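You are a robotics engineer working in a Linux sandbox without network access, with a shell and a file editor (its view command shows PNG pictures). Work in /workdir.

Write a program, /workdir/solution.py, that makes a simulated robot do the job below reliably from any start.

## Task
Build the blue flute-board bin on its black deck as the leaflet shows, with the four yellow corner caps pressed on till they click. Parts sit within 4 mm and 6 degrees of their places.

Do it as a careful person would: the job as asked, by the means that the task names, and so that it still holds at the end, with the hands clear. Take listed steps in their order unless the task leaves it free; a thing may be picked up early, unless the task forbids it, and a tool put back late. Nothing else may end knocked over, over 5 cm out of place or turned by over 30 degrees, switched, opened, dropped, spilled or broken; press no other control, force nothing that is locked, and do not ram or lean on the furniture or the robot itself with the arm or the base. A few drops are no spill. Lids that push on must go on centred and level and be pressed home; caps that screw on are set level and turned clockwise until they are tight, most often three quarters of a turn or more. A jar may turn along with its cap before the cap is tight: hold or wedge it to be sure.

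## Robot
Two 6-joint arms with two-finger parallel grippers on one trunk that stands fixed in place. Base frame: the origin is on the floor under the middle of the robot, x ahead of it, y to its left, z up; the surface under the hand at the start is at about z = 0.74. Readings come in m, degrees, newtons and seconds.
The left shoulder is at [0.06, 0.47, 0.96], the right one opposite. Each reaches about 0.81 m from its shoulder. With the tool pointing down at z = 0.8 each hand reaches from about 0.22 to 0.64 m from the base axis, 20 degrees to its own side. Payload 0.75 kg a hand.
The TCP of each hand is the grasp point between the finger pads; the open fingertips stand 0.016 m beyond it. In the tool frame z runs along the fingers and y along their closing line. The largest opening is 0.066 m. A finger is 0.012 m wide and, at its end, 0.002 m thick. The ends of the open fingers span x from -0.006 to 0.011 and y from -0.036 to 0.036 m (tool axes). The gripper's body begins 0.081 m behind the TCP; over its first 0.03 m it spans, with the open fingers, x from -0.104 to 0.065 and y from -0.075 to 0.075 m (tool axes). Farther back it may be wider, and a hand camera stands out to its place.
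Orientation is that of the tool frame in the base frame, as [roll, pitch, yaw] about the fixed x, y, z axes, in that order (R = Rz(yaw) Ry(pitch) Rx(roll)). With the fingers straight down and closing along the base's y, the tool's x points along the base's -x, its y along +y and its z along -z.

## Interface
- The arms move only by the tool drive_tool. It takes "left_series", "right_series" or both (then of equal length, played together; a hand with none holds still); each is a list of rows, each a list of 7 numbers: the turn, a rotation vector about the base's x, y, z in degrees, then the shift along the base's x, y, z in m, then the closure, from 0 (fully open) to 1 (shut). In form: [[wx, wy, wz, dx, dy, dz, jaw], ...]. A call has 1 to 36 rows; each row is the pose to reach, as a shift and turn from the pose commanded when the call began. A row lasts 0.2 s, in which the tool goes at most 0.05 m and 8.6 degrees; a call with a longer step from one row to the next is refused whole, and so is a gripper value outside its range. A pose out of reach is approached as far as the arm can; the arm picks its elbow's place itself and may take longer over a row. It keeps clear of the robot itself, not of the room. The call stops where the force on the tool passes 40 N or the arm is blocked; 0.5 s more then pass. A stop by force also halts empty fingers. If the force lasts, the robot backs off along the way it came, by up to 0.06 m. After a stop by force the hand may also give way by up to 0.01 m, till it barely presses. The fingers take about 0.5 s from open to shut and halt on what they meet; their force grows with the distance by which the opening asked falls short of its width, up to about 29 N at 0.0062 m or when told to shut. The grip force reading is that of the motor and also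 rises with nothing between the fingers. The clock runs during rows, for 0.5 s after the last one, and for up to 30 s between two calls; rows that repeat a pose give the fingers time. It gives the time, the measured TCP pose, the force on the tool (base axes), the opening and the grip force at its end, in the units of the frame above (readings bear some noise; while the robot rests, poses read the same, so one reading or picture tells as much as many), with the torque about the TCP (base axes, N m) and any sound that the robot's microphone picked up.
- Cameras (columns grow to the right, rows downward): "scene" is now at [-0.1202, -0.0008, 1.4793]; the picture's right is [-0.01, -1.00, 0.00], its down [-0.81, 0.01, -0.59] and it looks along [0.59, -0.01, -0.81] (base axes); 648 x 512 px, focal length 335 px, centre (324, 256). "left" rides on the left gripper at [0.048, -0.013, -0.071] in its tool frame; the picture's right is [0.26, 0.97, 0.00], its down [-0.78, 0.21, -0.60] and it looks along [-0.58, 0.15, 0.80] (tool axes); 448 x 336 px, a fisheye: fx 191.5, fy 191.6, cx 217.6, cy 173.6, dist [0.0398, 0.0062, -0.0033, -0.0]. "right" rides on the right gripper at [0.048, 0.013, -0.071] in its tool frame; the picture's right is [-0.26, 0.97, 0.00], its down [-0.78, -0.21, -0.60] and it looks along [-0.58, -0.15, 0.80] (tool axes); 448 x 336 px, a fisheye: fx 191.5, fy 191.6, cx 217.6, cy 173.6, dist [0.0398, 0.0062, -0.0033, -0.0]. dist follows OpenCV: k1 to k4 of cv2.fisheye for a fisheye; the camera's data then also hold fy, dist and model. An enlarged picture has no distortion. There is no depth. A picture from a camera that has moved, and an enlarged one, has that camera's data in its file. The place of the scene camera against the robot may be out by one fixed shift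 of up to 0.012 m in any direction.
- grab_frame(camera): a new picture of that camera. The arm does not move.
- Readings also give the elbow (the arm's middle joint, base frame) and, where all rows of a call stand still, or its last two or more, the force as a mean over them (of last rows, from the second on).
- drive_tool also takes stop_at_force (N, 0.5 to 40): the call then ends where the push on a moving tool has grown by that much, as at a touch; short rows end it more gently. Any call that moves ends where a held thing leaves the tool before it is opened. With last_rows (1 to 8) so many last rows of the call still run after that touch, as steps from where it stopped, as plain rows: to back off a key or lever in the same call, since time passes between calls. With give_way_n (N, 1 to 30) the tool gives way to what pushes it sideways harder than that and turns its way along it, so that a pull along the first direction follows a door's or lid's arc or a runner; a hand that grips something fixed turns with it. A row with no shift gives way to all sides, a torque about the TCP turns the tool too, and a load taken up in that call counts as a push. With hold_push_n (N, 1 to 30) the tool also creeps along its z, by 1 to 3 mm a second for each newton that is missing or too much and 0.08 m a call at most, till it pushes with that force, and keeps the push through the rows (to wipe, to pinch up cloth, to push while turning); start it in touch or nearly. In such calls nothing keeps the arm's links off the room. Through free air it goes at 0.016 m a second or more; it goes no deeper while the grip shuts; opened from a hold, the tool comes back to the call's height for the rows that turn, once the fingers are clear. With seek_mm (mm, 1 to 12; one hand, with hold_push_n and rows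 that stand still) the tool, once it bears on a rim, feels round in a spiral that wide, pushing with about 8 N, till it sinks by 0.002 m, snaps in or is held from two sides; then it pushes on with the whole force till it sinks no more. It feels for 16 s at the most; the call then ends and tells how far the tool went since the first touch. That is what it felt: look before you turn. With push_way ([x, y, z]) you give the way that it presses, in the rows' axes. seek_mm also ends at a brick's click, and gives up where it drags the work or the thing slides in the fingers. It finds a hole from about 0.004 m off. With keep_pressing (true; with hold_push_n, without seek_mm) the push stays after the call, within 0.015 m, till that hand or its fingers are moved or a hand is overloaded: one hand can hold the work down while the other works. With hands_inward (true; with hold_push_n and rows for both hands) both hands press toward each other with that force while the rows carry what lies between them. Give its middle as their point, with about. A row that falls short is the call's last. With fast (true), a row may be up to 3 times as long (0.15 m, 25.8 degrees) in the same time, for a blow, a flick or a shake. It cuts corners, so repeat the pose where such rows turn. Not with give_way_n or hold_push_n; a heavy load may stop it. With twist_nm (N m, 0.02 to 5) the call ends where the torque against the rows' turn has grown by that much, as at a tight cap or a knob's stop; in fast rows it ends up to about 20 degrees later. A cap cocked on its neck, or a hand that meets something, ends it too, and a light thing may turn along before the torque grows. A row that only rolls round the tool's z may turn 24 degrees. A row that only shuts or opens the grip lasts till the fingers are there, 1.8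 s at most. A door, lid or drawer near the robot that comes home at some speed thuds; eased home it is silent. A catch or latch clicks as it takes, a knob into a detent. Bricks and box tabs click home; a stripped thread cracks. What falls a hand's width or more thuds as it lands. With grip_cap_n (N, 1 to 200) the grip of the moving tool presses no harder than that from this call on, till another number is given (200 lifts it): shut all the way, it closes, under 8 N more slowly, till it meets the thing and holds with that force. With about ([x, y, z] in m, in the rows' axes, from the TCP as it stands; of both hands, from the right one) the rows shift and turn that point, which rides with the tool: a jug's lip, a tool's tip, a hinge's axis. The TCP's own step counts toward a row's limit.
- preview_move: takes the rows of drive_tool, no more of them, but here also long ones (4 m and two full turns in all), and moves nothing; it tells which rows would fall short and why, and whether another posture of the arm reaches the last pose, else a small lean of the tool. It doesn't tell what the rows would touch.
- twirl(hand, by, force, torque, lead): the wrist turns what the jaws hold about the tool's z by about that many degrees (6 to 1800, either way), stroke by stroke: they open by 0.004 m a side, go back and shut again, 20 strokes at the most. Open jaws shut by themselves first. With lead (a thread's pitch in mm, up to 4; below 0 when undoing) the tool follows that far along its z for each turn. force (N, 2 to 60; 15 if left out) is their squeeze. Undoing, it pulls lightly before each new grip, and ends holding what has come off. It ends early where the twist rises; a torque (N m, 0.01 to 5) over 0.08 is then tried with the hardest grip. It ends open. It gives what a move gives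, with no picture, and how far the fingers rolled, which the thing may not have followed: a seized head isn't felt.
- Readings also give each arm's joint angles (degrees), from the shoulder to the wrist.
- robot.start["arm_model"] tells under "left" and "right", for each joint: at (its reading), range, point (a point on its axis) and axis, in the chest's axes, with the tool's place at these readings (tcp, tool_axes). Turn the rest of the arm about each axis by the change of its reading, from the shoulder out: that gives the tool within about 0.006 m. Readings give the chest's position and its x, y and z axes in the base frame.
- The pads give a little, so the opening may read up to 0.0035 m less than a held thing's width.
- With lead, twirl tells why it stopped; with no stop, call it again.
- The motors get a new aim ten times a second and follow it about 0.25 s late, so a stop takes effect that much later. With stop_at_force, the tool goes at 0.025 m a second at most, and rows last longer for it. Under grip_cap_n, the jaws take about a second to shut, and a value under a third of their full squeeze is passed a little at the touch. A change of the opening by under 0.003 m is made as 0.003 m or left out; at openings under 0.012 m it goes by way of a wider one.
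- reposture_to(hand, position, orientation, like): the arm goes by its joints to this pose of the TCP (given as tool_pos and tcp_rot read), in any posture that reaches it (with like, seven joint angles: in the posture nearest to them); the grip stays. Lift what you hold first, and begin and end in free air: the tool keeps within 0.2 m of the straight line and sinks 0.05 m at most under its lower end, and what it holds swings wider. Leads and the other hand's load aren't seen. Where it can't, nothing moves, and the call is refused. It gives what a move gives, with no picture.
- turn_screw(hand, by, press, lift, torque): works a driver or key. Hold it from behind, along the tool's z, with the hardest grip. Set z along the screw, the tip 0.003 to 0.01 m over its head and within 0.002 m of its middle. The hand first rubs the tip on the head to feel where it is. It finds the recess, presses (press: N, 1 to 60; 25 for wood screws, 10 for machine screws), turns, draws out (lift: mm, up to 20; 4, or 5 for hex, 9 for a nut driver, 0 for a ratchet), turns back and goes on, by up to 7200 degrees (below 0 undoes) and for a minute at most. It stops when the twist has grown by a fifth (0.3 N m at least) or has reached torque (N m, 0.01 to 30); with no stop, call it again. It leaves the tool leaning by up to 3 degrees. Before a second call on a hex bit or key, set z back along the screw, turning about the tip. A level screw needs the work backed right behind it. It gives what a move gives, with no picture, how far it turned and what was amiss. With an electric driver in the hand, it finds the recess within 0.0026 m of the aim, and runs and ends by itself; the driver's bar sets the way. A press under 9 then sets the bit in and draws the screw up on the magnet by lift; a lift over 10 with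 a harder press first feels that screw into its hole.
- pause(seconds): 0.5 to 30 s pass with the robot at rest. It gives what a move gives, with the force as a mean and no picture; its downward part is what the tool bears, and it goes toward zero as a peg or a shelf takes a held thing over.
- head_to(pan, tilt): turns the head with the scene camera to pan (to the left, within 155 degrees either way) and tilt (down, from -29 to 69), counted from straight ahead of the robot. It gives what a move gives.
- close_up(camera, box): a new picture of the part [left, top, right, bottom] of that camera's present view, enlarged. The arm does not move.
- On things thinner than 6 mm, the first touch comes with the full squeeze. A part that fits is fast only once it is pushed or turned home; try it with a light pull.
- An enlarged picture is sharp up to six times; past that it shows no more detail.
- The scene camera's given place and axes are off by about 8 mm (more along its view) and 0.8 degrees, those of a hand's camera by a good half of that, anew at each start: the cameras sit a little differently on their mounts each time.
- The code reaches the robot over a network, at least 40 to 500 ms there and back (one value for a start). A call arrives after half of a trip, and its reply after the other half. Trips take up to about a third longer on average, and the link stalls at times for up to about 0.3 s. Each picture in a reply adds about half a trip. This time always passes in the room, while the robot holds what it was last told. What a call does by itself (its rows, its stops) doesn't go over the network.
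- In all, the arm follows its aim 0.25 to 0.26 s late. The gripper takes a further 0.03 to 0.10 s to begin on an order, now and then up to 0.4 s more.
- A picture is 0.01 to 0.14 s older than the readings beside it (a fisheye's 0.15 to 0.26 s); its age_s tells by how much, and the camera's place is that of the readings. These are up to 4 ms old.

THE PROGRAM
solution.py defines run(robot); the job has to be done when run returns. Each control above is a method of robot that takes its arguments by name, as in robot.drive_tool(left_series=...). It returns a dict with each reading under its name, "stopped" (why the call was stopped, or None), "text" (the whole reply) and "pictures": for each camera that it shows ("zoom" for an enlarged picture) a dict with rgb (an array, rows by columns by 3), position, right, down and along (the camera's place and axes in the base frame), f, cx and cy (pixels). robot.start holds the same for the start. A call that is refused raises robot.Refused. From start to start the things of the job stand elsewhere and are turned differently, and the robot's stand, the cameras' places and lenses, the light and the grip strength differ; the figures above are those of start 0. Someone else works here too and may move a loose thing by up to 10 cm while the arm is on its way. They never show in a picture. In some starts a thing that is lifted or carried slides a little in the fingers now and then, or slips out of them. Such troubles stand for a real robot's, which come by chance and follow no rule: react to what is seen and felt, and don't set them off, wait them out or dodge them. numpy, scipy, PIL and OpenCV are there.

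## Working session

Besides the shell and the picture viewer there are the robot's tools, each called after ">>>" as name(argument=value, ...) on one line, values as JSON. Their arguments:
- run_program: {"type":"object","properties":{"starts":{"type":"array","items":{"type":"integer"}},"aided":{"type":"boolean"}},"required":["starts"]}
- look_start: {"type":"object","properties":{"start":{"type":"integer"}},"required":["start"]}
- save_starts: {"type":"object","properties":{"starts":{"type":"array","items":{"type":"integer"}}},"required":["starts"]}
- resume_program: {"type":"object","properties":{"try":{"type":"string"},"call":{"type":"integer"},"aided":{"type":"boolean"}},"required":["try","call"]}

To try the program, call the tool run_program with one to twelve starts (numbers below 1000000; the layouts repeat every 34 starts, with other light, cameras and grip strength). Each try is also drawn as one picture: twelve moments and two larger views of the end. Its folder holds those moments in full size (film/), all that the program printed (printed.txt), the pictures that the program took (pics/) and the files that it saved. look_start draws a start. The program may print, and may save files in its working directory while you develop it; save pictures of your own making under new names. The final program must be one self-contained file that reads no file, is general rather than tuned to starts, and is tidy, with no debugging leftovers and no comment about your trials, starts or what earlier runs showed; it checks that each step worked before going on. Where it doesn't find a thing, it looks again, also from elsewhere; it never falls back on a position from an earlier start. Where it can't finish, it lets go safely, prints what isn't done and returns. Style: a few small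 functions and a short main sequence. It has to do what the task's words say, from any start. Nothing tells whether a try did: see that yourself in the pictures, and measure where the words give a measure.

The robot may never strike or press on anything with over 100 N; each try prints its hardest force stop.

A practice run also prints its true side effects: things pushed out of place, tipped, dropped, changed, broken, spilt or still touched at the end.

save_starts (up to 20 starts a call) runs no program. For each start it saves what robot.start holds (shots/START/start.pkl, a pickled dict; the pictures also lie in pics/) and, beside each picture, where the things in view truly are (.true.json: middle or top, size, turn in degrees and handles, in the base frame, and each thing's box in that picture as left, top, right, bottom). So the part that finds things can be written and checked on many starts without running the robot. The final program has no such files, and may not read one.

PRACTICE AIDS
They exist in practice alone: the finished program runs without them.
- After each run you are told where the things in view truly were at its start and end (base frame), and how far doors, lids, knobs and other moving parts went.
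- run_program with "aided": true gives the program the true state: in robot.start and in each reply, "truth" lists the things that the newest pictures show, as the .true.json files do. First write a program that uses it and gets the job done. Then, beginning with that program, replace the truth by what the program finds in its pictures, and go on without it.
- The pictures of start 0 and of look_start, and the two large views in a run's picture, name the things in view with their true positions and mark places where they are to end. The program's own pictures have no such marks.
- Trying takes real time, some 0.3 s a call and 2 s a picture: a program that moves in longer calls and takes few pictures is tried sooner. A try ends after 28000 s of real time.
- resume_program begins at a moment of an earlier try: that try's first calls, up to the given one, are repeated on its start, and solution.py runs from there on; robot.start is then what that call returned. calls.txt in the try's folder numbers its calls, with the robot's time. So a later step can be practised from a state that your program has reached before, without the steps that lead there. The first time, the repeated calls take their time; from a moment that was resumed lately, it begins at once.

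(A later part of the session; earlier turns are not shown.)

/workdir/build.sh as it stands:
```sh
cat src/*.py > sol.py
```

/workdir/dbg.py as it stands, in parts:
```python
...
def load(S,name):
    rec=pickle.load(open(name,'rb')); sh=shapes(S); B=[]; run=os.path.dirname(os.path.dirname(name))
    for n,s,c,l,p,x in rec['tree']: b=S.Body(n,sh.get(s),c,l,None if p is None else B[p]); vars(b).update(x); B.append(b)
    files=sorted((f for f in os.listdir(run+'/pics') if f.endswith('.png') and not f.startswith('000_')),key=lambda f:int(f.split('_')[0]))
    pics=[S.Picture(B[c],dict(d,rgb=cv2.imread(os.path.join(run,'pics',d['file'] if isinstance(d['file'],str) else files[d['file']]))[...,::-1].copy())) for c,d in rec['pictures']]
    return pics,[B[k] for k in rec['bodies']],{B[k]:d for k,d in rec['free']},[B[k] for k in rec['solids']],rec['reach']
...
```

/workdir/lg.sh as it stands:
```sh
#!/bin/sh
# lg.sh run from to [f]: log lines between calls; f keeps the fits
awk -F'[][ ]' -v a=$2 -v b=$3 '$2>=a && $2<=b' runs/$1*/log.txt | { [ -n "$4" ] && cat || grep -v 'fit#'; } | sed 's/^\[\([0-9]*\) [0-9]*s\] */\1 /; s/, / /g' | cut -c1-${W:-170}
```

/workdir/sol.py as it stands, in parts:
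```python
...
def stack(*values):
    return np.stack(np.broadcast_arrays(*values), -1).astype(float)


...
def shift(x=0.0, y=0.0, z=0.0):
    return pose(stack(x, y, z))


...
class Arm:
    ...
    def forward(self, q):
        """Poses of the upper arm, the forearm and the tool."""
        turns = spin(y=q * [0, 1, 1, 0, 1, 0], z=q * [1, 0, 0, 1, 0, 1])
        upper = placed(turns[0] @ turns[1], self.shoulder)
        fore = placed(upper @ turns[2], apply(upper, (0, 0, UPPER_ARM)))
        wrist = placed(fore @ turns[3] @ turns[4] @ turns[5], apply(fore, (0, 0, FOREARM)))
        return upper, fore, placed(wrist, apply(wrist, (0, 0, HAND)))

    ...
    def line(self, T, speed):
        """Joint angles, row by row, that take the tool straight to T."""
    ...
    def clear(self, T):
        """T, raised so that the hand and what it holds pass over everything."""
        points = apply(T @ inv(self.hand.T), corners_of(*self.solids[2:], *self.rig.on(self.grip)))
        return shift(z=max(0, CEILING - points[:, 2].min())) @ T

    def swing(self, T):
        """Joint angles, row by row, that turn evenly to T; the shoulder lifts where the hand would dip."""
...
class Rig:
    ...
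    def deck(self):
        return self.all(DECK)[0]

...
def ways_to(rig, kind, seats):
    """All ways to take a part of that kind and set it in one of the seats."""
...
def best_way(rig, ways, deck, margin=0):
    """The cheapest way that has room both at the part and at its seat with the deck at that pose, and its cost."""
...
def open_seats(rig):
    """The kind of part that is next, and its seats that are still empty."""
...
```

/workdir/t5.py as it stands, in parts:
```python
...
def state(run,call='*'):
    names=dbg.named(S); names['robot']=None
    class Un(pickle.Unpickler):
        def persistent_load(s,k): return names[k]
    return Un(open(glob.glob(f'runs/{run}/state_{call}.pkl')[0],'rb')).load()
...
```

View /workdir/runs/034_start47/film.png

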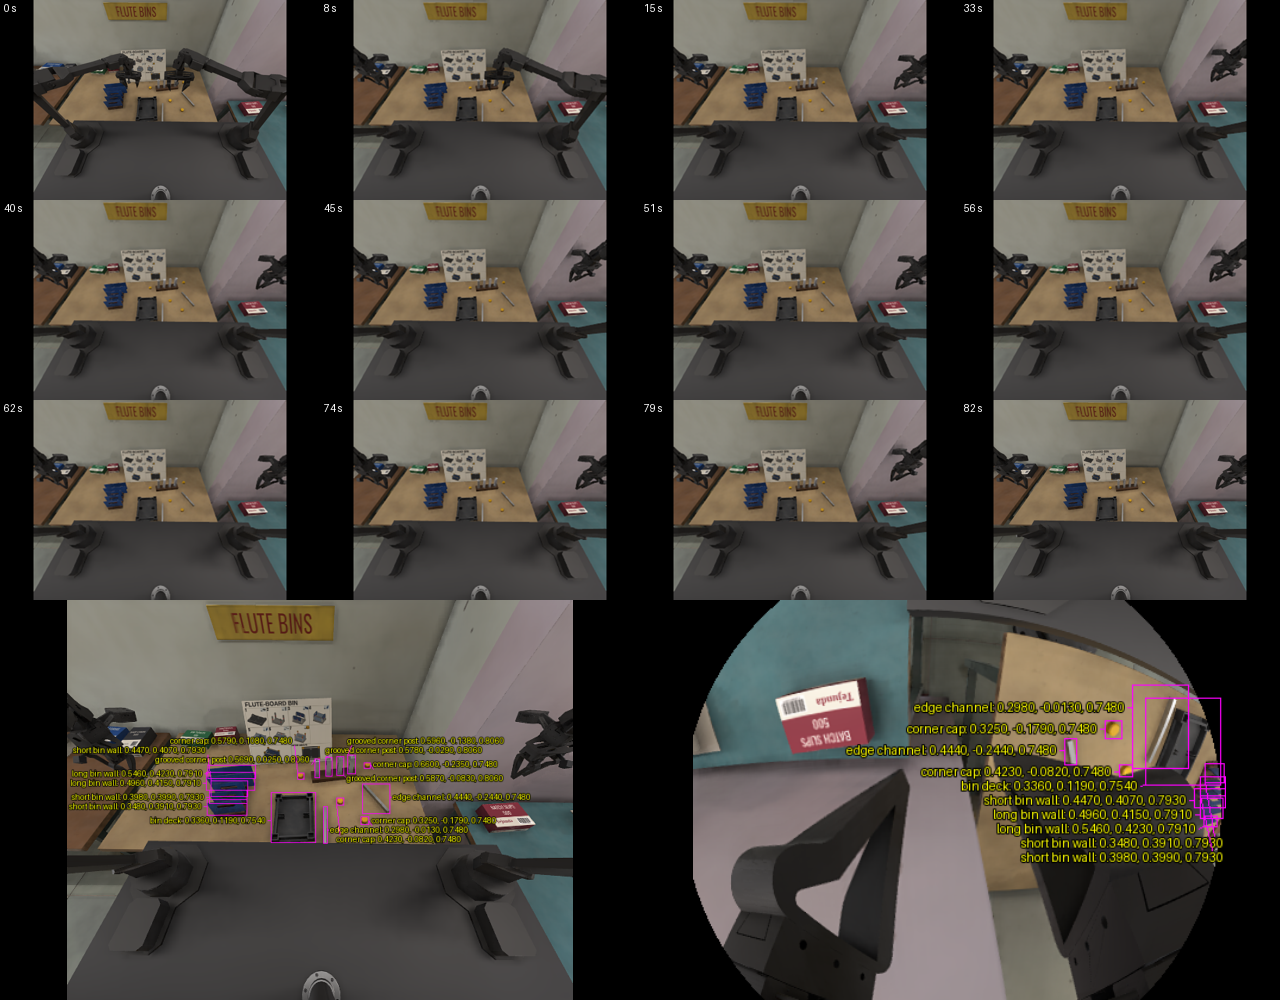

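View /workdir/runs/034_start47/film/03_33s.png

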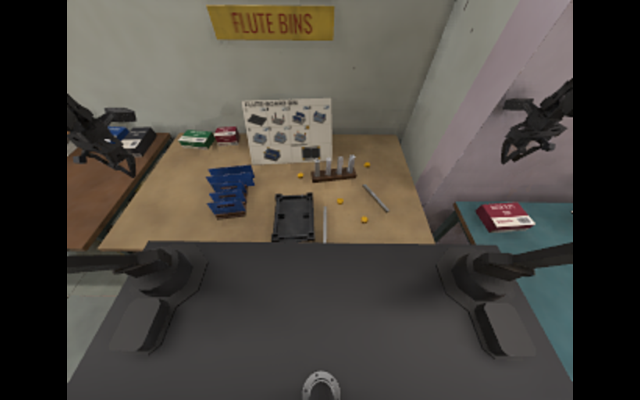

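```bash
cd /workdir && sh build.sh && cat > t16.py <<'E'
import t5,sol as S,numpy as np,sys
from sol import *
np.set_printoptions(linewidth=200,suppress=True,precision=0)
rig=t5.state('034_start47',21)
kind,seats=open_seats(rig)
ways=ways_to(rig,kind,seats); way,c=best_way(rig,ways,rig.deck.T)
arm=way.arm
T=arm.clear(shift(z=60)@way.part.T@way.grasp)
print(arm.hand.T[:3,3],arm.joints)
for q in arm.swing(T): print(q,arm.forward(q)[2][:3,3])
E
python3 t16.py; python3 - <<'E'
import cv2,numpy as np,glob
ims=[cv2.imread(f'/workdir/shots/{s}/pics/000_scene.png')[:340] for s in range(20)]
ims=[cv2.resize(i,None,fx=.6,fy=.6,interpolation=cv2.INTER_AREA) for i in ims]
for k,i in enumerate(ims): cv2.putText(i,str(k),(5,20),0,.7,(0,255,0),2)
cv2.imwrite('/workdir/v/m.png',np.vstack([np.hstack(ims[k:k+4]) for k in range(0,20,4)]))
E
```

```text
[ 279. -560. 1080.] [-22. -12.  98.  -0.  94. -43.]
[-20.  -9.  95.  -0.  93. -40.] [ 298. -559. 1083.]
[-18.  -6.  92.  -1.  92. -37.] [ 318. -557. 1084.]
[-16.  -3.  90.  -1.  91. -35.] [ 338. -553. 1084.]
[-14.  -0.  87.  -1.  91. -32.] [ 358. -548. 1084.]
[-12.   3.  84.  -2.  90. -29.] [ 378. -541. 1083.]
[ -9.   6.  81.  -2.  89. -27.] [ 398. -533. 1082.]
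[ -7.   9.  78.  -2.  88. -24.] [ 418. -524. 1079.]
[ -5.  11.  76.  -3.  87. -22.] [ 437. -513. 1076.]
[ -3.  14.  73.  -3.  86. -19.] [ 456. -500. 1072.]
[ -1.  17.  70.  -3.  86. -16.] [ 475. -487. 1068.]
[  1.  20.  67.  -4.  85. -14.] [ 492. -472. 1062.]
[  4.  23.  65.  -4.  84. -11.] [ 509. -455. 1056.]
[ 6. 26. 62. -4. 83. -8.] [ 524. -438. 1049.]
[ 8. 29. 59. -4. 82. -6.] [ 539. -419. 1042.]
[10. 32. 56. -5. 81. -3.] [ 552. -400. 1034.]
[12. 35. 54. -5. 81. -1.] [ 565. -379. 1025.]
[14. 38. 51. -5. 80.  2.] [ 576. -357. 1016.]
[17. 41. 48. -6. 79.  5.] [ 585. -335. 1006.]
[19. 44. 45. -6. 78.  7.] [ 593. -311.  995.]
[21. 46. 42. -6. 77. 10.] [ 600. -288.  984.]
[23. 49. 40. -7. 77. 12.] [ 604. -263.  972.]
[25. 52. 37. -7. 76. 15.] [ 608. -239.  960.]
[27. 55. 34. -7. 75. 18.] [ 609. -214.  948.]
[29. 58. 31. -8. 74. 20.] [ 609. -189.  935.]
[32. 61. 29. -8. 73. 23.] [ 607. -164.  921.]
[34. 64. 26. -8. 72. 26.] [ 604. -139.  908.]
```

View /workdir/v/m.png

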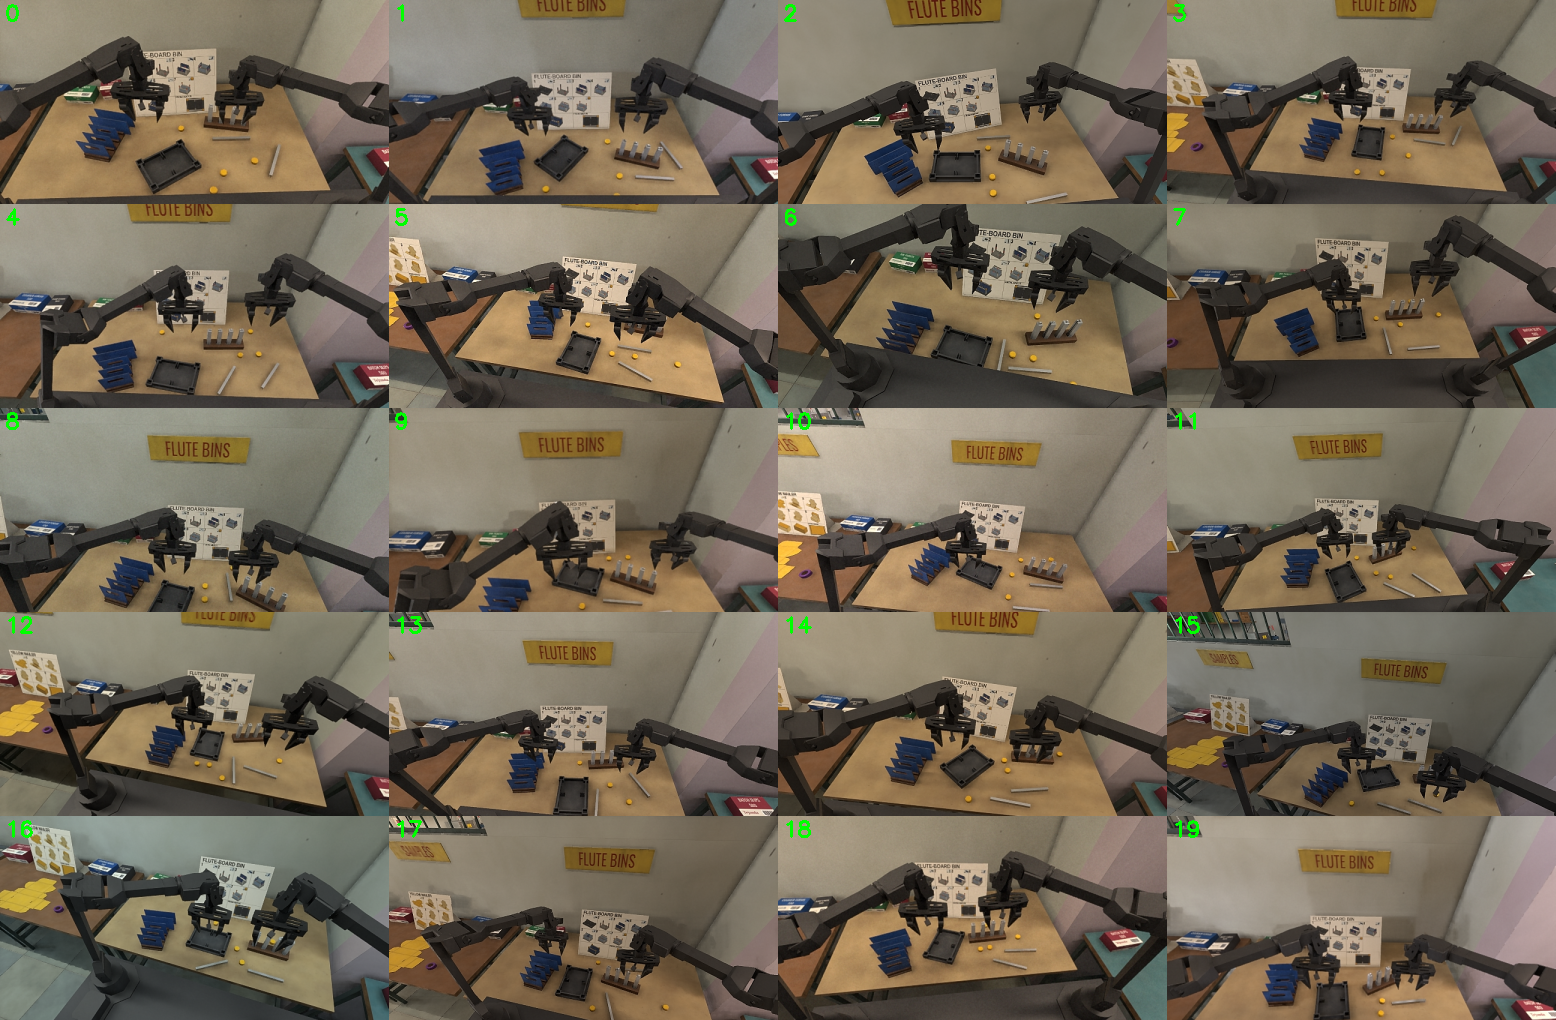

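```bash
cd /workdir && cat > t17.py <<'E'
import cv2,numpy as np,json,pickle,sys
def top(s,z=740):
    st=pickle.load(open(f'shots/{s}/start.pkl','rb')); p=st['pictures']['scene']
    X,Y=np.meshgrid(np.arange(1000,0,-2.5),np.arange(900,-1000,-2.5),indexing='ij')
    P=np.stack([X,Y,0*X+z],-1)-1000*np.array(p['position'])
    u=P@p['right']/(P@p['along'])*p['f']+p['cx']; v=P@p['down']/(P@p['along'])*p['f']+p['cy']
    im=cv2.remap(p['rgb'][...,::-1],u.astype(np.float32),v.astype(np.float32),cv2.INTER_CUBIC)
    im=(255*(im/255.)**.7).astype(np.uint8)
    for x in range(0,1001,100): cv2.line(im,(0,int((1000-x)/2.5)),(760,int((1000-x)/2.5)),(0,255,0) if x==500 else (90,90,90),1)
    for y in range(-1000,901,100): cv2.line(im,(int((900-y)/2.5),0),(int((900-y)/2.5),400),(0,255,0) if y%500==0 else (90,90,90),1)
    cv2.putText(im,str(s),(5,20),0,.7,(0,255,0),2)
    return im
ims=[top(int(s)) for s in sys.argv[1:]]
cv2.imwrite('v/m.png',np.vstack([np.hstack(ims[k:k+2]) for k in range(0,len(ims),2)]))
E
python3 t17.py 13 8 11 18 16 12; ls shots | tr '\n' ' '; ls runs/034_start47/pics | head -20
```

```text
0 1 10 11 12 13 14 15 16 17 18 19 2 3 4 5 6 7 8 9 000_left.json
000_left.png
000_right.json
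000_right.png
000_scene.json
000_scene.png
003_left.json
003_left.png
006_right.json
006_right.png
013_zoom.json
013_zoom.png
014_zoom.json
014_zoom.png
015_zoom.json
015_zoom.png
016_zoom.json
016_zoom.png
026_zoom.json
026_zoom.png
```

View /workdir/v/m.png

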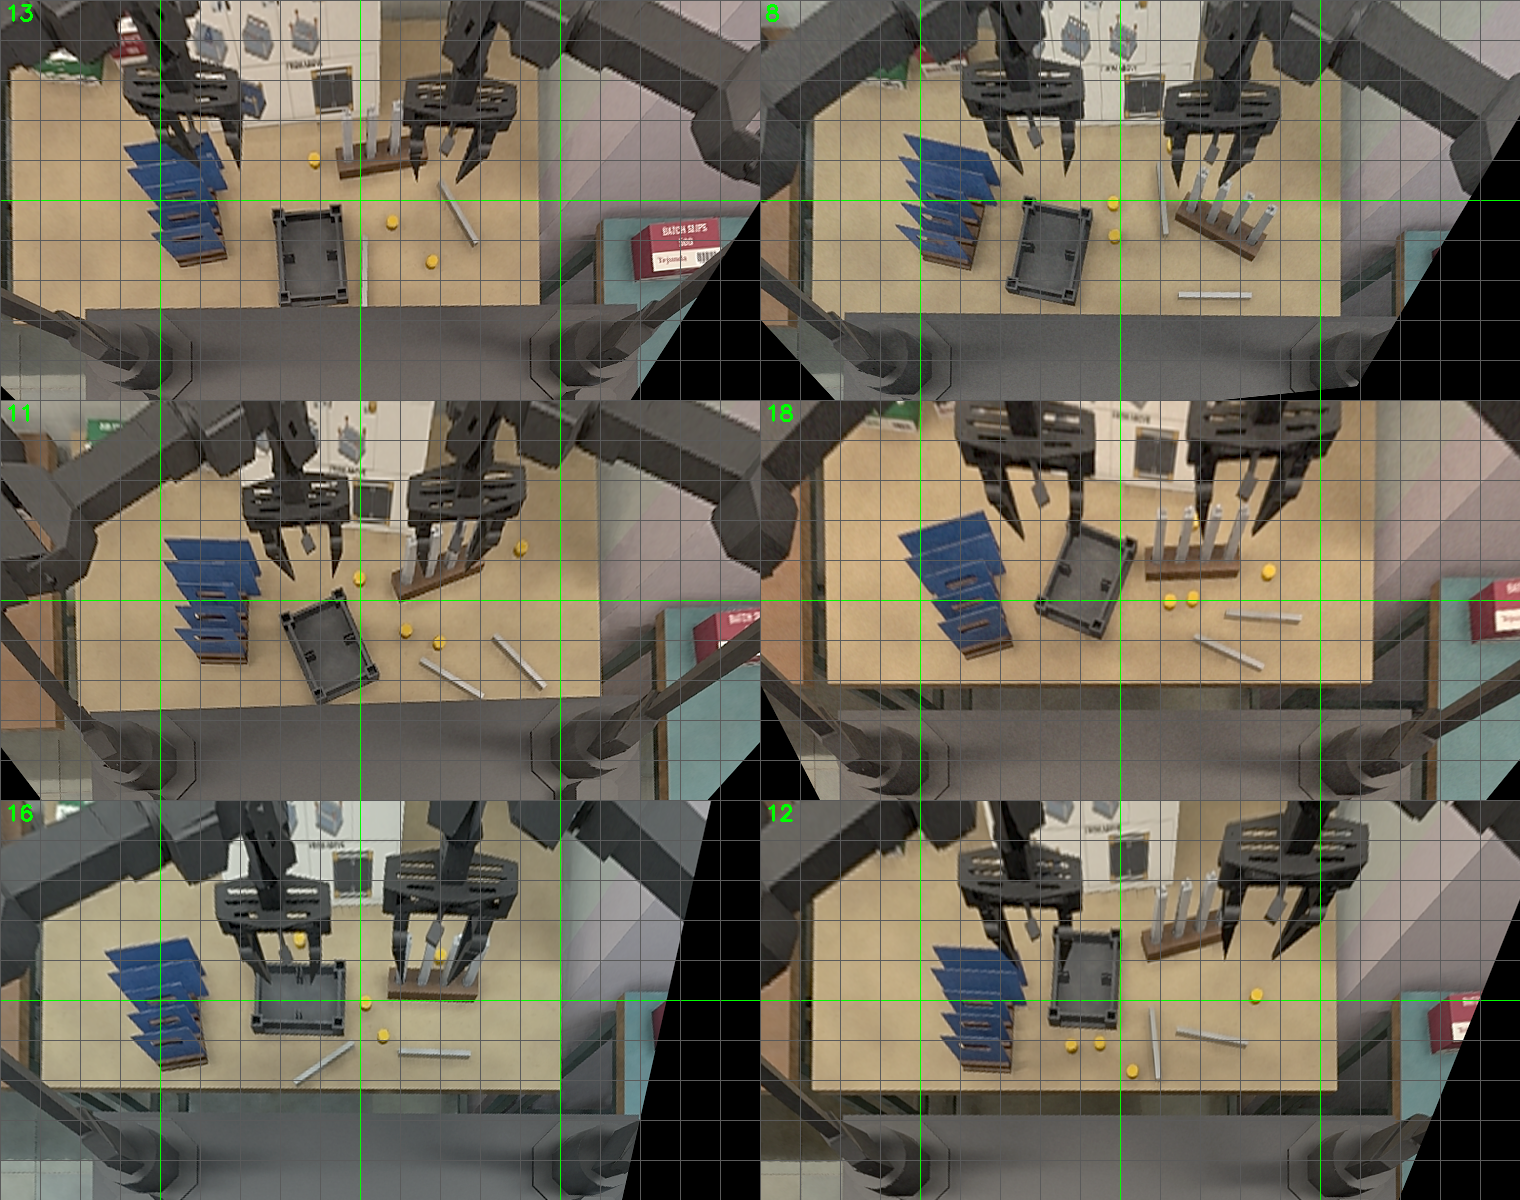

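```bash
cd /workdir && W=200 ./lg.sh 034_start45 0 2000 | grep -v 'offset\|press\|seated' | head -90
```

```text
10 SURVEY
14 TAKE right post (490,-113,-71) lean 10 head 19 tilt 0 cost 0.0
41 INSERT post (-100,-70,0) joints [59 46 70 12 60 -56]
71 SURVEY
75 TAKE right post (524,-217,-72) lean 20 head 108 tilt 0 cost 1.1
97 INSERT post (-100,70,-90) joints [68 64 37 17 67 -46]
127 SURVEY
131 DRAG left post (274,-22,22) lean 10 head 22 tilt 0 cost 0.0 (341,80,22) -> (354,68,-99) 15
161 SURVEY
165 TAKE right post (506,-165,18) lean 10 head 18 tilt 0 cost 0.0
188 INSERT post (100,-70,90) joints [65 50 62 -8 66 77]
223 SURVEY
227 TAKE right post (541,-270,19) lean 10 head 18 tilt 0 cost 0.0
253 INSERT post (100,70,180) joints [47 63 39 8 72 -36]
288 SURVEY
291 TAKE left long wall (537,336,-93) lean 10 head -93 tilt 0 cost 0.1
313 INSERT long wall (0,-70,0) joints [-58 38 83 -2 54 41]
348 SURVEY
351 TAKE left long wall (486,340,-94) lean 20 head -94 tilt 0 cost 1.1
373 INSERT long wall (0,70,0) joints [-43 54 57 -14 62 62]
413 SURVEY
416 TAKE left short wall (435,343,-93) lean 10 head -93 tilt 0 cost 0.1
440 INSERT short wall (-100,0,90) joints [-47 35 88 13 52 -46]
490 SURVEY
493 TAKE left short wall (385,346,-93) lean 30 head -93 tilt 0 cost 2.5
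516 INSERT short wall (100,0,90) joints [-69 56 56 33 59 -73]
566 SURVEY
569 TAKE left divider (335,349,-93) lean 10 head -93 tilt 0 cost 0.6
593 INSERT divider (0,0,90) joints [-56 48 69 13 59 -54]
647 SURVEY
650 TAKE right channel (289,-385,42) lean 10 head 42 tilt 6 cost 4.2
672 INSERT channel (0,-70,180) joints [63 61 39 4 72 -18]
674 says ['heard: thud' 'stopped in row 7 (right hand): the held thing left the tool; the commanded pose is now the measured one']
674 TROUBLE the right arm is held up
679 SURVEY
682 DIFFERS ['channel(313,-384,37) e[-0.0 -0.0 0.0] a-0 tilt180']
682 DRAG left long wall (300,86,-96) lean 10 head -96 tilt 0 cost 0.0 (370,79,-96) -> (336,50,-81) 4
710 SURVEY
713 DIFFERS ['channel(313,-384,37) e[-0.0 -1.0 0.0] a-0 tilt180']
713 TAKE right channel (254,-217,56) lean 10 head 56 tilt 0 cost 2.0
736 INSERT channel (0,-70,180) joints [64 54 51 7 67 -35]
766 SURVEY
769 DIFFERS ['channel(313,-384,37) e[-0.0 -1.0 0.0] a-0 tilt180']
769 DRAG left short wall (319,151,10) lean 10 head 10 tilt 0 cost 0.0 (336,53,-80) -> (336,50,180) 15
799 SURVEY
802 DIFFERS ['channel(313,-384,37) e[-0.0 -1.0 0.0] a-0 tilt180']
802 TAKE right channel (294,-377,36) lean 0 head 36 tilt 0 cost 2.2
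819 says ['stopped in row 2 (right hand): the force on the tool passed its limit at 52 N (the readings are from after the stop); the commanded pose is now the me']
820 says ['stopped in row 2 (right hand): the force on the tool passed its limit at 55 N (the readings are from after the stop); the commanded pose is now the me']
821 says ['stopped in row 2 (right hand): the force on the tool passed its limit at 61 N (the readings are from after the stop); the commanded pose is now the me']
822 says ['stopped in row 2 (right hand): the force on the tool passed its limit at 51 N (the readings are from after the stop); the commanded pose is now the me']
827 INSERT channel (0,70,180) joints [57 59 43 2 79 62]
884 TROUBLE the channel does not go home
888 SURVEY
891 DIFFERS ['channel(269,-581,20) e[39.0 15.0 -12.0] a1 tilt178']
891 LAY channel (580,-500,0)
892 says ['stopped in row 11 (right hand): the force on the tool passed its limit at 49 N (the readings are from after the stop); the commanded pose is now the m']
892 TROUBLE the right arm is held up
896 SURVEY
899 DIFFERS ['channel(269,-581,20) e[38.0 16.0 -16.0] a0 tilt179']
899 LAY channel (580,-500,0)
900 says ['stopped in row 11 (right hand): the force on the tool passed its limit at 48 N (the readings are from after the stop); the commanded pose is now the m']
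900 TROUBLE the right arm is held up
904 SURVEY
907 DIFFERS ['channel(269,-581,20) e[38.0 16.0 -16.0] a0 tilt178']
907 LAY channel (580,-520,0)
908 says ['stopped in row 11 (right hand): the force on the tool passed its limit at 64 N (the readings are from after the stop); the commanded pose is now the m']
908 TROUBLE the right arm is held up
912 SURVEY
915 DIFFERS ['channel(269,-581,20) e[38.0 16.0 -16.0] a1 tilt179']
915 LAY channel (460,-460,-30)
925 SURVEY
928 DIFFERS ['channel(455,-456,-26) e[-2.0 3.0 -0.0] a-0 tilt180']
928 TAKE right channel (434,-447,-27) lean 10 head -27 tilt 0 cost 0.9
949 INSERT channel (0,70,180) joints [61 54 51 -8 72 69]
1030 TROUBLE the channel does not enter its seat
1031 LAY channel (580,-500,0)
1042 SURVEY
1045 DIFFERS ['channel(598,-503,0) e[0.0 -1.0 -0.0] a-0 tilt180']
```

```bash
cd /workdir && W=200 ./lg.sh 034_start52 0 2000 | head -110
```

```text
10 SURVEY
14 DIFFERS ['cap(658,-166,-176) e[-180.0 2.0 -0.0] a0 tilt0']
32 TAKE right post (547,-183,-88) lean 30 head 2 tilt 0 cost 1.3
53 INSERT post (-100,-70,0) joints [55 61 43 7 51 -13]
54 says ['stopped in row 5 (right hand): the held thing left the tool; the commanded pose is now the measured one']
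61 TROUBLE the post is not where it was
65 SURVEY
69 DIFFERS ['post(495,-218,-20) e[67.0 -25.0 57.0] a22 tilt90']
69 DRAG left deck (511,94,-22) lean 10 head -112 tilt 0 cost 0.0 (511,94,-22) -> (426,68,45) 9
94 press 5 sank 0.0 F [5.8 -10.3 10.9] opening 7.5
99 SURVEY
103 DIFFERS ['post(495,-218,-20) e[67.0 -25.0 57.0] a22 tilt90']
103 TAKE right post (549,-238,2) lean 10 head 2 tilt 0 cost 0.0
130 INSERT post (-100,-70,0) joints [49 51 61 2 59 6]
137 offset [4.4 5.1 144.6 0.3 -0.2 -0.5] grip [0.7 -1.3 -0.8] lean [0.0 0.0] Fz -5.0
142 offset [-0.9 0.2 26.6 0.3 0.5 0.6] grip [0.8 -1.4 -0.9] lean [-0.0 -0.0] Fz 3.3
147 offset [-0.5 0.1 26.2 0.1 0.1 -0.2] grip [0.8 -1.5 -1.0] lean [0.0 0.0] Fz 3.4
151 offset [-0.4 0.4 16.0 0.2 0.2 0.1] grip [0.7 -1.4 -0.9] lean [0.0 0.0] Fz 4.0
154 press 10 sank 3.9 F [2.3 2.5 13.0] opening 19.1
157 offset [-0.5 0.2 -0.1 0.0 0.9 0.9] grip [0.2 -0.6 -0.6] lean [0.0 0.0] Fz 6.8
162 seated [-0.1 0.0 0.4 0.1 0.2 0.7]
165 SURVEY
169 DIFFERS ['post(495,-218,-20) e[63.0 85.0 56.0] a22 tilt90']
169 TAKE right post (545,-128,2) lean 20 head 92 tilt 0 cost 0.9
196 INSERT post (-100,70,-90) joints [65 52 61 -7 50 27]
203 offset [-6.8 3.6 149.5 -0.7 -0.3 0.2] grip [0.3 -2.1 -0.2] lean [-0.0 -0.0] Fz 3.1
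208 offset [-0.4 -0.6 24.6 -0.8 0.1 0.6] grip [0.0 -0.9 0.1] lean [0.0 -0.0] Fz 4.3
212 offset [-0.6 -1.4 14.0 -0.7 0.2 -0.3] grip [0.2 0.3 0.6] lean [-0.0 -0.0] Fz 3.6
215 press 10 sank 3.0 F [3.9 7.1 12.0] opening 19.1
218 offset [-0.2 -0.2 0.7 -0.0 -0.1 0.5] grip [0.1 -0.1 0.6] lean [0.0 0.0] Fz 7.9
223 seated [-0.4 -0.5 2.3 0.0 -0.1 -0.6]
226 SURVEY
230 DIFFERS ['post(495,-218,-20) e[61.0 140.0 56.0] a-68 tilt90']
230 DRAG left deck (424,64,44) lean 10 head -136 tilt 0 cost 0.0 (424,64,44) -> (426,86,-153) 20
254 press 5 sank 0.3 F [-5.8 7.9 9.4] opening 7.5
260 SURVEY
264 DIFFERS ['post(495,-218,-20) e[61.0 140.0 56.0] a-68 tilt90']
264 TAKE right post (543,-73,-88) lean 20 head 2 tilt 0 cost 1.3
289 INSERT post (100,70,180) joints [47 53 59 23 62 -77]
296 TROUBLE the post is not where it was
300 SURVEY
303 DIFFERS ['post(380,-15,44) e[177.0 77.0 -22.0] a73 tilt0' 'post(495,-218,-20) e[62.0 280.0 56.0] a137 tilt90']
303 TROUBLE no post can be taken
305 SURVEY
308 DIFFERS ['post(380,-15,44) e[177.0 77.0 -22.0] a73 tilt0' 'post(495,-218,-20) e[62.0 280.0 56.0] a137 tilt90']
308 TROUBLE no post can be taken
310 SURVEY
313 DIFFERS ['post(380,-15,44) e[177.0 77.0 -22.0] a73 tilt0' 'post(495,-218,-20) e[62.0 280.0 56.0] a137 tilt90']
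313 TROUBLE no post can be taken
315 SURVEY
318 DIFFERS ['post(380,-15,44) e[177.0 77.0 -22.0] a73 tilt0' 'post(495,-218,-20) e[62.0 280.0 56.0] a137 tilt90']
318 TROUBLE no post can be taken
```

```bash
cd /workdir && W=250 ./lg.sh 034_start52 264 303 f; sed -n 280,300p runs/034_start52/calls.txt; cat ov.py; cat runs/034_start52/printed.txt | tail -20
```

```text
264 DIFFERS ['post(495,-218,-20) e[61.0 140.0 56.0] a-68 tilt90']
264 TAKE right post (543,-73,-88) lean 20 head 2 tilt 0 cost 1.3
268 fit#114 0.3s ra=0.00 di=0.00 wa=0.00 wa=0.00 wa=0.00 wa=0.00 de=0.64 st=0.87 po=0.00 po=0.72 po=0.70 ca=0.37 ca=0.36 ca=0.00 ch=0.00 ch=0.00 ca=0.34 | hand[3.9 -5.5 -1.4 -0.0 -0.1 0.4]
268 fit#115 0.2s ra=0.00 di=0.00 wa=0.00 wa=0.00 wa=0.00 wa=0.00 de=0.64 st=0.87 po=0.00 po=0.73 po=0.71 ca=0.37 ca=0.36 ca=0.00 ch=0.00 ch=0.00 ca=0.34 | 
268 fit#116 0.2s ra=0.00 di=0.00 wa=0.00 wa=0.00 wa=0.00 wa=0.00 de=0.64 st=0.87 po=0.00 po=0.73 po=0.70 ca=0.37 ca=0.36 ca=0.00 ch=0.00 ch=0.00 ca=0.38 | hand[11.7 8.7 -6.6 0.8 -1.1 -2.6]
268 fit#117 0.1s ra=0.00 di=0.00 wa=0.00 wa=0.00 wa=0.00 wa=0.00 de=0.64 st=0.87 po=0.00 po=0.74 po=0.71 ca=0.37 ca=0.36 ca=0.00 ch=0.00 ch=0.00 ca=0.34 | 
271 fit#118 0.9s po=0.87 de=0.87 st=0.83 po=0.91 ca=0.67 ca=0.38 ca=0.70 | 
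276 fit#119 0.7s po=0.75 de=0.85 st=0.85 po=0.91 ca=0.79 ca=0.62 ca=0.62 | 
280 fit#120 0.4s po=0.77 de=0.85 st=0.85 po=0.91 ca=0.74 ca=0.86 ca=0.65 | 
289 fit#121 0.2s po=0.51 | hand[-0.5 -2.9 -0.5 0.1 -0.2 -0.1] grip[2.9 2.6 -2.7 0.1 -0.1 0.5]
289 fit#122 0.2s po=0.39 | hand[5.3 -1.2 2.2 0.3 0.8 -0.2] grip[1.0 1.0 2.7 -1.1 2.3 0.3]
289 fit#123 0.1s po=0.50 | hand[10.5 -1.1 3.2 -1.0 1.3 -1.6] grip[2.2 2.5 -4.4 -0.0 0.2 0.6]
289 INSERT post (100,70,180) joints [47 53 59 23 62 -77]
293 fit#124 0.1s ra=0.61 di=0.00 wa=0.00 wa=0.12 wa=0.08 wa=0.35 de=0.83 st=0.00 po=0.35 po=0.55 ca=0.00 ca=0.00 ca=0.00 ch=0.00 ch=0.00 ca=0.00 | hand[-3.2 -5.7 0.9 1.0 -0.0 0.5]
293 fit#125 0.1s ra=0.58 di=0.00 wa=0.00 wa=0.12 wa=0.08 wa=0.40 de=0.83 st=0.00 po=0.35 po=0.56 ca=0.00 ca=0.00 ca=0.00 ch=0.00 ch=0.00 ca=0.00 | 
293 fit#126 0.1s ra=0.63 di=0.00 wa=0.00 wa=0.12 wa=0.08 wa=0.35 de=0.83 st=0.00 po=0.33 po=0.56 ca=0.00 ca=0.00 ca=0.00 ch=0.00 ch=0.00 ca=0.00 | hand[-11.3 5.8 1.0 0.7 1.7 -2.1]
293 fit#127 0.1s ra=0.65 di=0.00 wa=0.00 wa=0.12 wa=0.08 wa=0.35 de=0.83 st=0.00 po=0.35 po=0.56 ca=0.00 ca=0.00 ca=0.00 ch=0.00 ch=0.00 ca=0.00 | 
296 fit#128 0.4s po=0.18 de=0.86 po=0.38 po=0.75 | hand[0.2 1.9 3.3 0.5 0.0 -0.1] grip[-5.4 -0.3 2.7 0.0 -0.7 0.1]
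296 fit#129 0.3s po=0.19 de=0.85 po=0.41 po=0.77 | hand[0.3 2.5 3.5 0.7 0.0 -0.1] grip[-5.5 -0.4 4.1 0.0 -0.5 0.1]
296 fit#130 0.3s po=0.29 de=0.85 po=0.38 po=0.77 | hand[0.5 2.5 3.4 0.7 -0.0 -0.1] grip[-6.5 -0.5 5.2 1.0 -0.6 0.8]
296 TROUBLE the post is not where it was
300 SURVEY
303 fit#131 0.8s ra=0.83 di=0.80 wa=0.83 wa=0.83 wa=0.87 wa=0.65 de=0.86 st=0.89 po=0.90 po=0.74 ca=0.55 ca=0.76 ca=0.64 ch=0.95 ch=0.94 ca=0.57 | stand[-1.2 -0.5 -0.0 0.0 0.0 -0.1]
303 DIFFERS ['post(380,-15,44) e[177.0 77.0 -22.0] a73 tilt0' 'post(495,-218,-20) e[62.0 280.0 56.0] a137 tilt90']
303 TROUBLE no post can be taken
280 397.3 s close_up
281 398.9 s drive_tool
282 400.1 s drive_tool
283 401.2 s drive_tool
284 402.4 s drive_tool
285 403.8 s drive_tool
286 405.9 s drive_tool
287 406.1 s grab_frame
288 406.5 s close_up
289 406.9 s close_up
290 408.9 s drive_tool
291 412.7 s drive_tool
292 413.8 s drive_tool
293 414.1 s grab_frame
294 415.0 s grab_frame
295 415.3 s close_up
296 415.7 s close_up
297 418.0 s drive_tool
298 420.2 s drive_tool
299 425.9 s drive_tool
300 427.1 s drive_tool
"""ov.py run fit-numbers...: refit and draw"""
import sys,glob,numpy as np,cv2,time,sol as S,dbg
run=glob.glob('runs/'+sys.argv[1]+'*')[0]; rows=[]; scale=1.2
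for n in sys.argv[2:]:
    if n.startswith('x'): scale=float(n[1:]); continue
    pics,bodies,free,solids,reach=dbg.load(S,'%s/ov/%03d.pkl'%(run,int(n.rstrip('p')))); before={b:b.local for b in free}
    if not n.endswith('p'):
        t=time.time(); r=S.fit(pics,bodies,free,solids,reach); print(n,'%.2fs'%(time.time()-t),[(b.name,round(float(S.share(r,b)),2)) for b in r],[(b.name,dbg.delta(S,before[b],b.local).round(1).tolist()) for b in free])
    rows.append(dbg.row([dbg.overlay(S,p,bodies,solids,scale) for p in pics]))
W=max(r.shape[1] for r in rows); cv2.imwrite('v/m.png',np.vstack([np.pad(r,((0,0),(0,W-r.shape[1]),(0,0))) for r in rows])[...,::-1])
Trouble: the post is not where it was
Trouble: the post is not where it was
Trouble: no post can be taken
Trouble: no post can be taken
Trouble: no post can be taken
Trouble: no post can be taken
Not finished. Still to be set: 2 post, 2 long wall, 2 short wall, 1 divider, 2 channel, 4 cap
```

```bash
cd /workdir && python3 ov.py 034_start52 x0.9 120 121 128
```

```text
120 0.38s [('post', 0.77), ('deck', 0.85), ('stand', 0.85), ('post', 0.91), ('cap', 0.74), ('cap', 0.86), ('cap', 0.65)] [('right hand', [0.6, -0.0, 0.4, -0.1, -0.0, -0.1]), ('grip', [0.0, 0.0, 0.0, 0.0, -0.0, 0.0]), ('post', [-0.0, -0.3, 0.1, 0.1, -0.0, -0.4]), ('deck', [-0.0, -0.0, 0.0, -0.0, -0.0, -0.0]), ('stand', [-0.0, -0.1, -0.1, -0.0, -0.0, -0.0]), ('cap', [0.1, 0.1, -0.0, -0.0, 0.0, 0.1]), ('cap', [0.1, 0.0, 0.1, -0.0, 0.0, -0.1]), ('cap', [0.0, 0.1, -0.0, 0.0, -0.0, -0.0]), ('post', [0.0, -0.0, 0.0, 0.2, 0.0, -0.1])]
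121 0.12s [('post', 0.51)] [('right hand', [-0.5, -2.9, -0.5, 0.1, -0.2, -0.1]), ('grip', [2.9, 2.6, -2.7, 0.1, -0.1, 0.5])]
128 0.36s [('post', 0.18), ('deck', 0.86), ('post', 0.38), ('post', 0.75)] [('right hand', [0.2, 1.9, 3.3, 0.5, 0.0, -0.1]), ('grip', [-5.4, -0.3, 2.7, 0.0, -0.7, 0.1]), ('deck', [0.1, 0.0, 0.0, 0.0, -0.0, 0.0]), ('post', [-0.0, 0.0, -0.0, -0.1, -0.0, 0.0]), ('post', [0.0, 0.0, -0.0, -0.0, 0.1, -0.0])]
```

View /workdir/v/m.png

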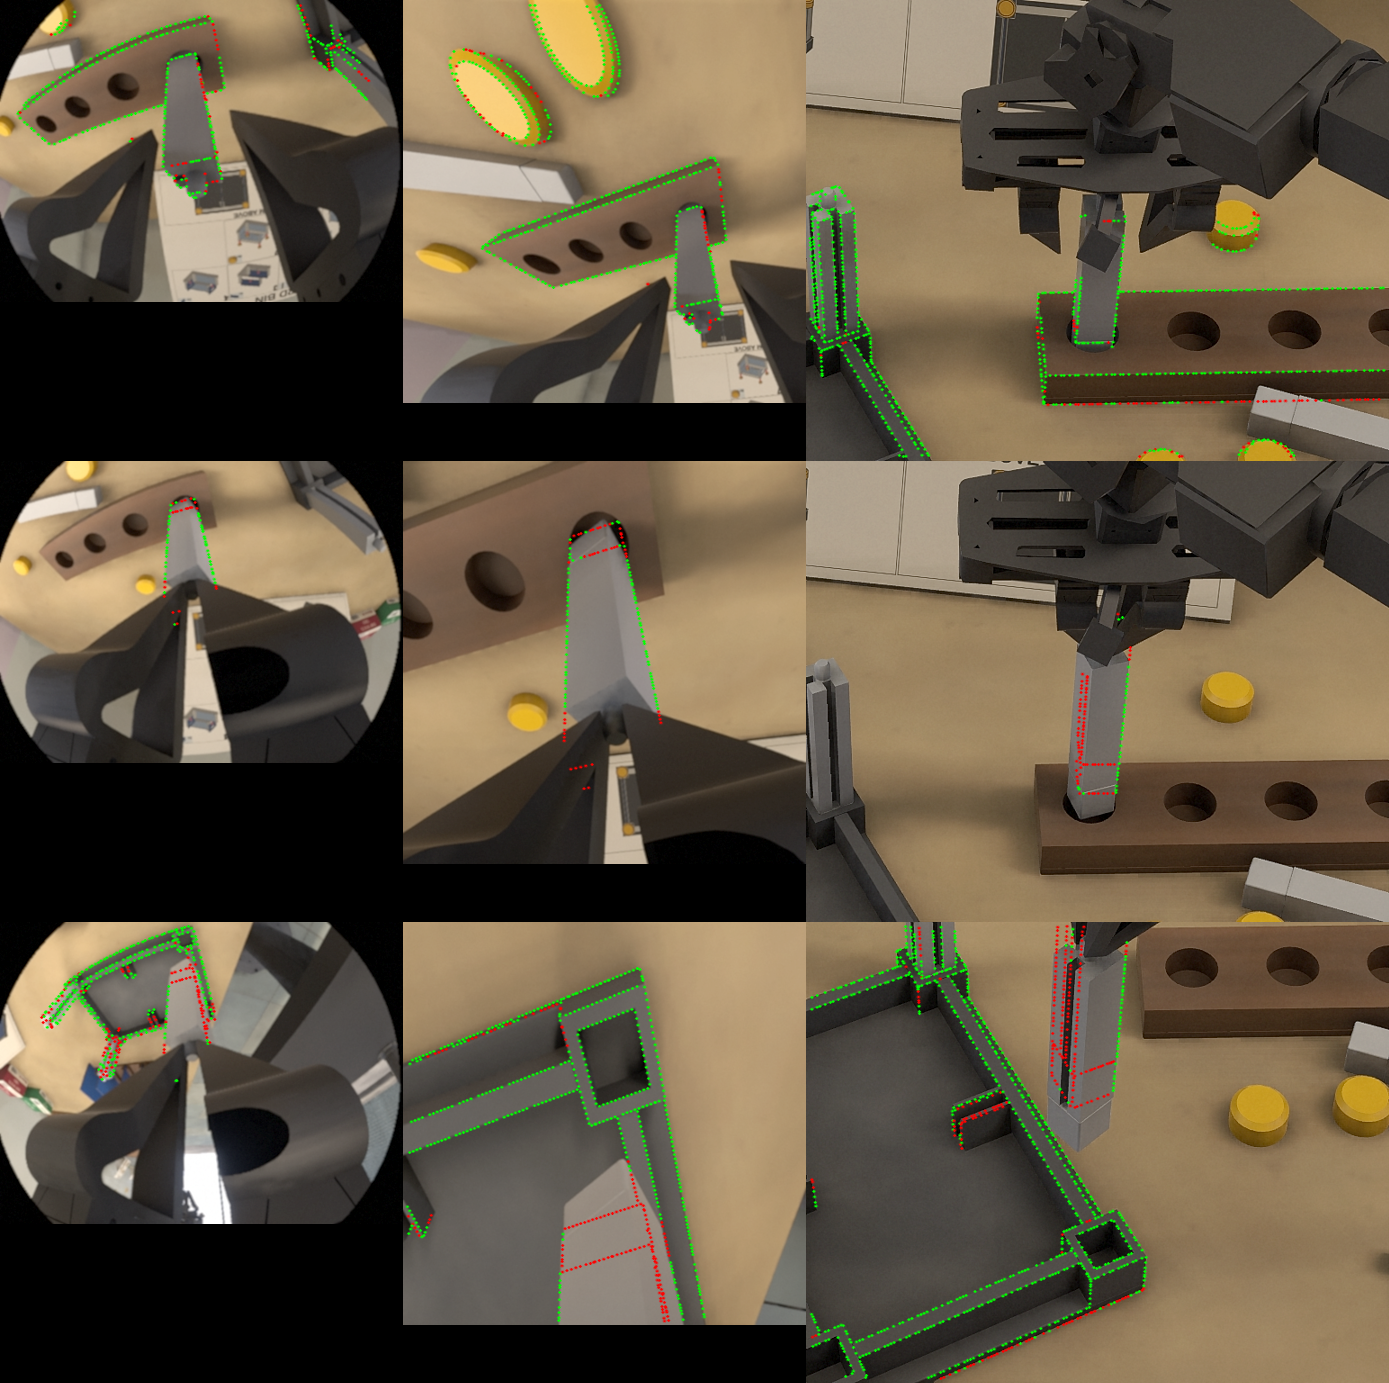

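```bash
cd /workdir && cat sl.py; python3 sl.py runs/03* runs/029* 2>&1 | tail -60; grep -l 'left the tool' runs/*/log.txt; W=250 ./lg.sh 034_start52 32 61 f | grep -v 'ra='
```

```text
"""sl.py runs...: jumps of the grip in the fits of each carry"""
import sys,glob,re,numpy as np
for run in sys.argv[1:]:
  for f in sorted(glob.glob(f'runs/{run}*/log.txt')):
    out=[]; n=0; phase=''; seen={}
    for l in open(f):
        m=re.match(r'\[(\d+) \d+s\] TAKE \w+ (.*?) \(.*lean (\d+)',l)
        if m: name=m[2]+m[3]; n+=1; phase='lift'
        if 'INSERT' in l: phase='carry'
        m=re.match(r'\[(\d+) .*fit#.* grip\[(.*?)\]',l)
        if m:
            g=np.array(m[2].split(),float)
            if np.hypot(g[0],g[2])>3.5 and phase: seen[m[1]]='%s %s %s %s'%(m[1],name,phase,g[[0,2,4]].tolist())
        if ' offset ' in l: phase=''
        if 'left the tool' in l: seen[l]='DROP '+l.split()[0]+name
    print(f[5:-8],n,list(seen.values()))
runs/029_start6/log.txt
runs/034_start45/log.txt
runs/034_start52/log.txt
32 TAKE right post (547,-183,-88) lean 30 head 2 tilt 0 cost 1.3
39 fit#025 1.5s po=0.76 st=0.79 po=0.87 po=0.79 po=0.83 ca=0.75 ca=0.48 ca=0.23 ch=0.00 ch=0.00 ca=0.60 | cap[1.3 1.6 -0.0 0.0 0.0 0.0]
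43 fit#026 2.0s po=0.79 st=0.82 po=0.86 po=0.85 po=0.81 ca=0.77 ca=0.40 ca=0.23 ch=0.00 ch=0.00 ca=0.62 | hand[0.8 -0.2 0.1 -0.1 0.2 -0.1]
47 fit#027 0.7s po=0.57 st=0.84 po=0.86 po=0.89 po=0.90 ca=0.86 ca=0.44 ca=0.23 ch=0.00 ch=0.00 ca=0.66 | hand[-0.7 0.2 -1.0 -0.6 0.3 0.0] post[-0.1 -0.7 -0.1 -0.4 0.1 0.1]
47 fit#028 1.6s po=0.57 st=0.85 po=0.85 po=0.89 po=0.90 ca=0.86 ca=0.48 ca=0.23 ch=0.00 ch=0.00 ca=0.69 | hand[-0.7 0.2 -1.1 -0.6 0.4 0.0] post[-0.1 0.0 0.0 0.3 0.0 -0.7] post[-0.2 -0.8 -0.1 -0.5 0.1 0.1]
47 fit#029 1.2s po=0.60 st=0.85 po=0.84 po=0.88 po=0.89 ca=0.86 ca=0.50 ca=0.23 ch=0.00 ch=0.00 ca=0.66 | hand[-0.7 0.1 -1.1 -0.6 0.4 0.0] post[-0.0 0.0 0.0 0.4 0.0 -0.9] post[-0.2 -0.8 -0.1 -0.5 0.1 0.1]
53 fit#030 0.2s po=0.42 | hand[-1.4 -0.6 -0.6 0.3 -0.1 0.2] grip[3.3 -0.1 -2.0 -0.7 -3.4 0.2]
53 fit#031 0.2s po=0.58 | hand[2.7 0.5 1.7 0.9 -0.9 -0.0] grip[11.1 0.1 12.7 -0.6 -4.2 0.5]
53 fit#032 0.1s po=0.58 | hand[3.0 0.5 2.3 1.0 -1.3 -0.1] grip[11.1 0.1 12.8 -0.6 -4.2 0.4]
53 INSERT post (-100,-70,0) joints [55 61 43 7 51 -13]
54 says ['stopped in row 5 (right hand): the held thing left the tool; the commanded pose is now the measured one']
61 fit#037 0.5s po=0.13 de=0.87 | hand[-0.0 0.5 0.8 0.2 -0.1 -0.0] grip[-0.2 -0.2 -0.9 0.0 0.1 -0.5]
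61 fit#038 0.7s po=0.13 de=0.87 | hand[-0.4 0.6 0.8 0.2 -0.0 -0.0] grip[-2.6 -0.2 -0.5 -0.1 -0.3 -0.5]
61 fit#039 1.0s po=0.13 de=0.87 | hand[-0.3 0.6 0.8 0.2 -0.0 -0.0] grip[-1.6 -0.1 -3.8 -0.0 -1.3 -0.5]
61 TROUBLE the post is not where it was
```

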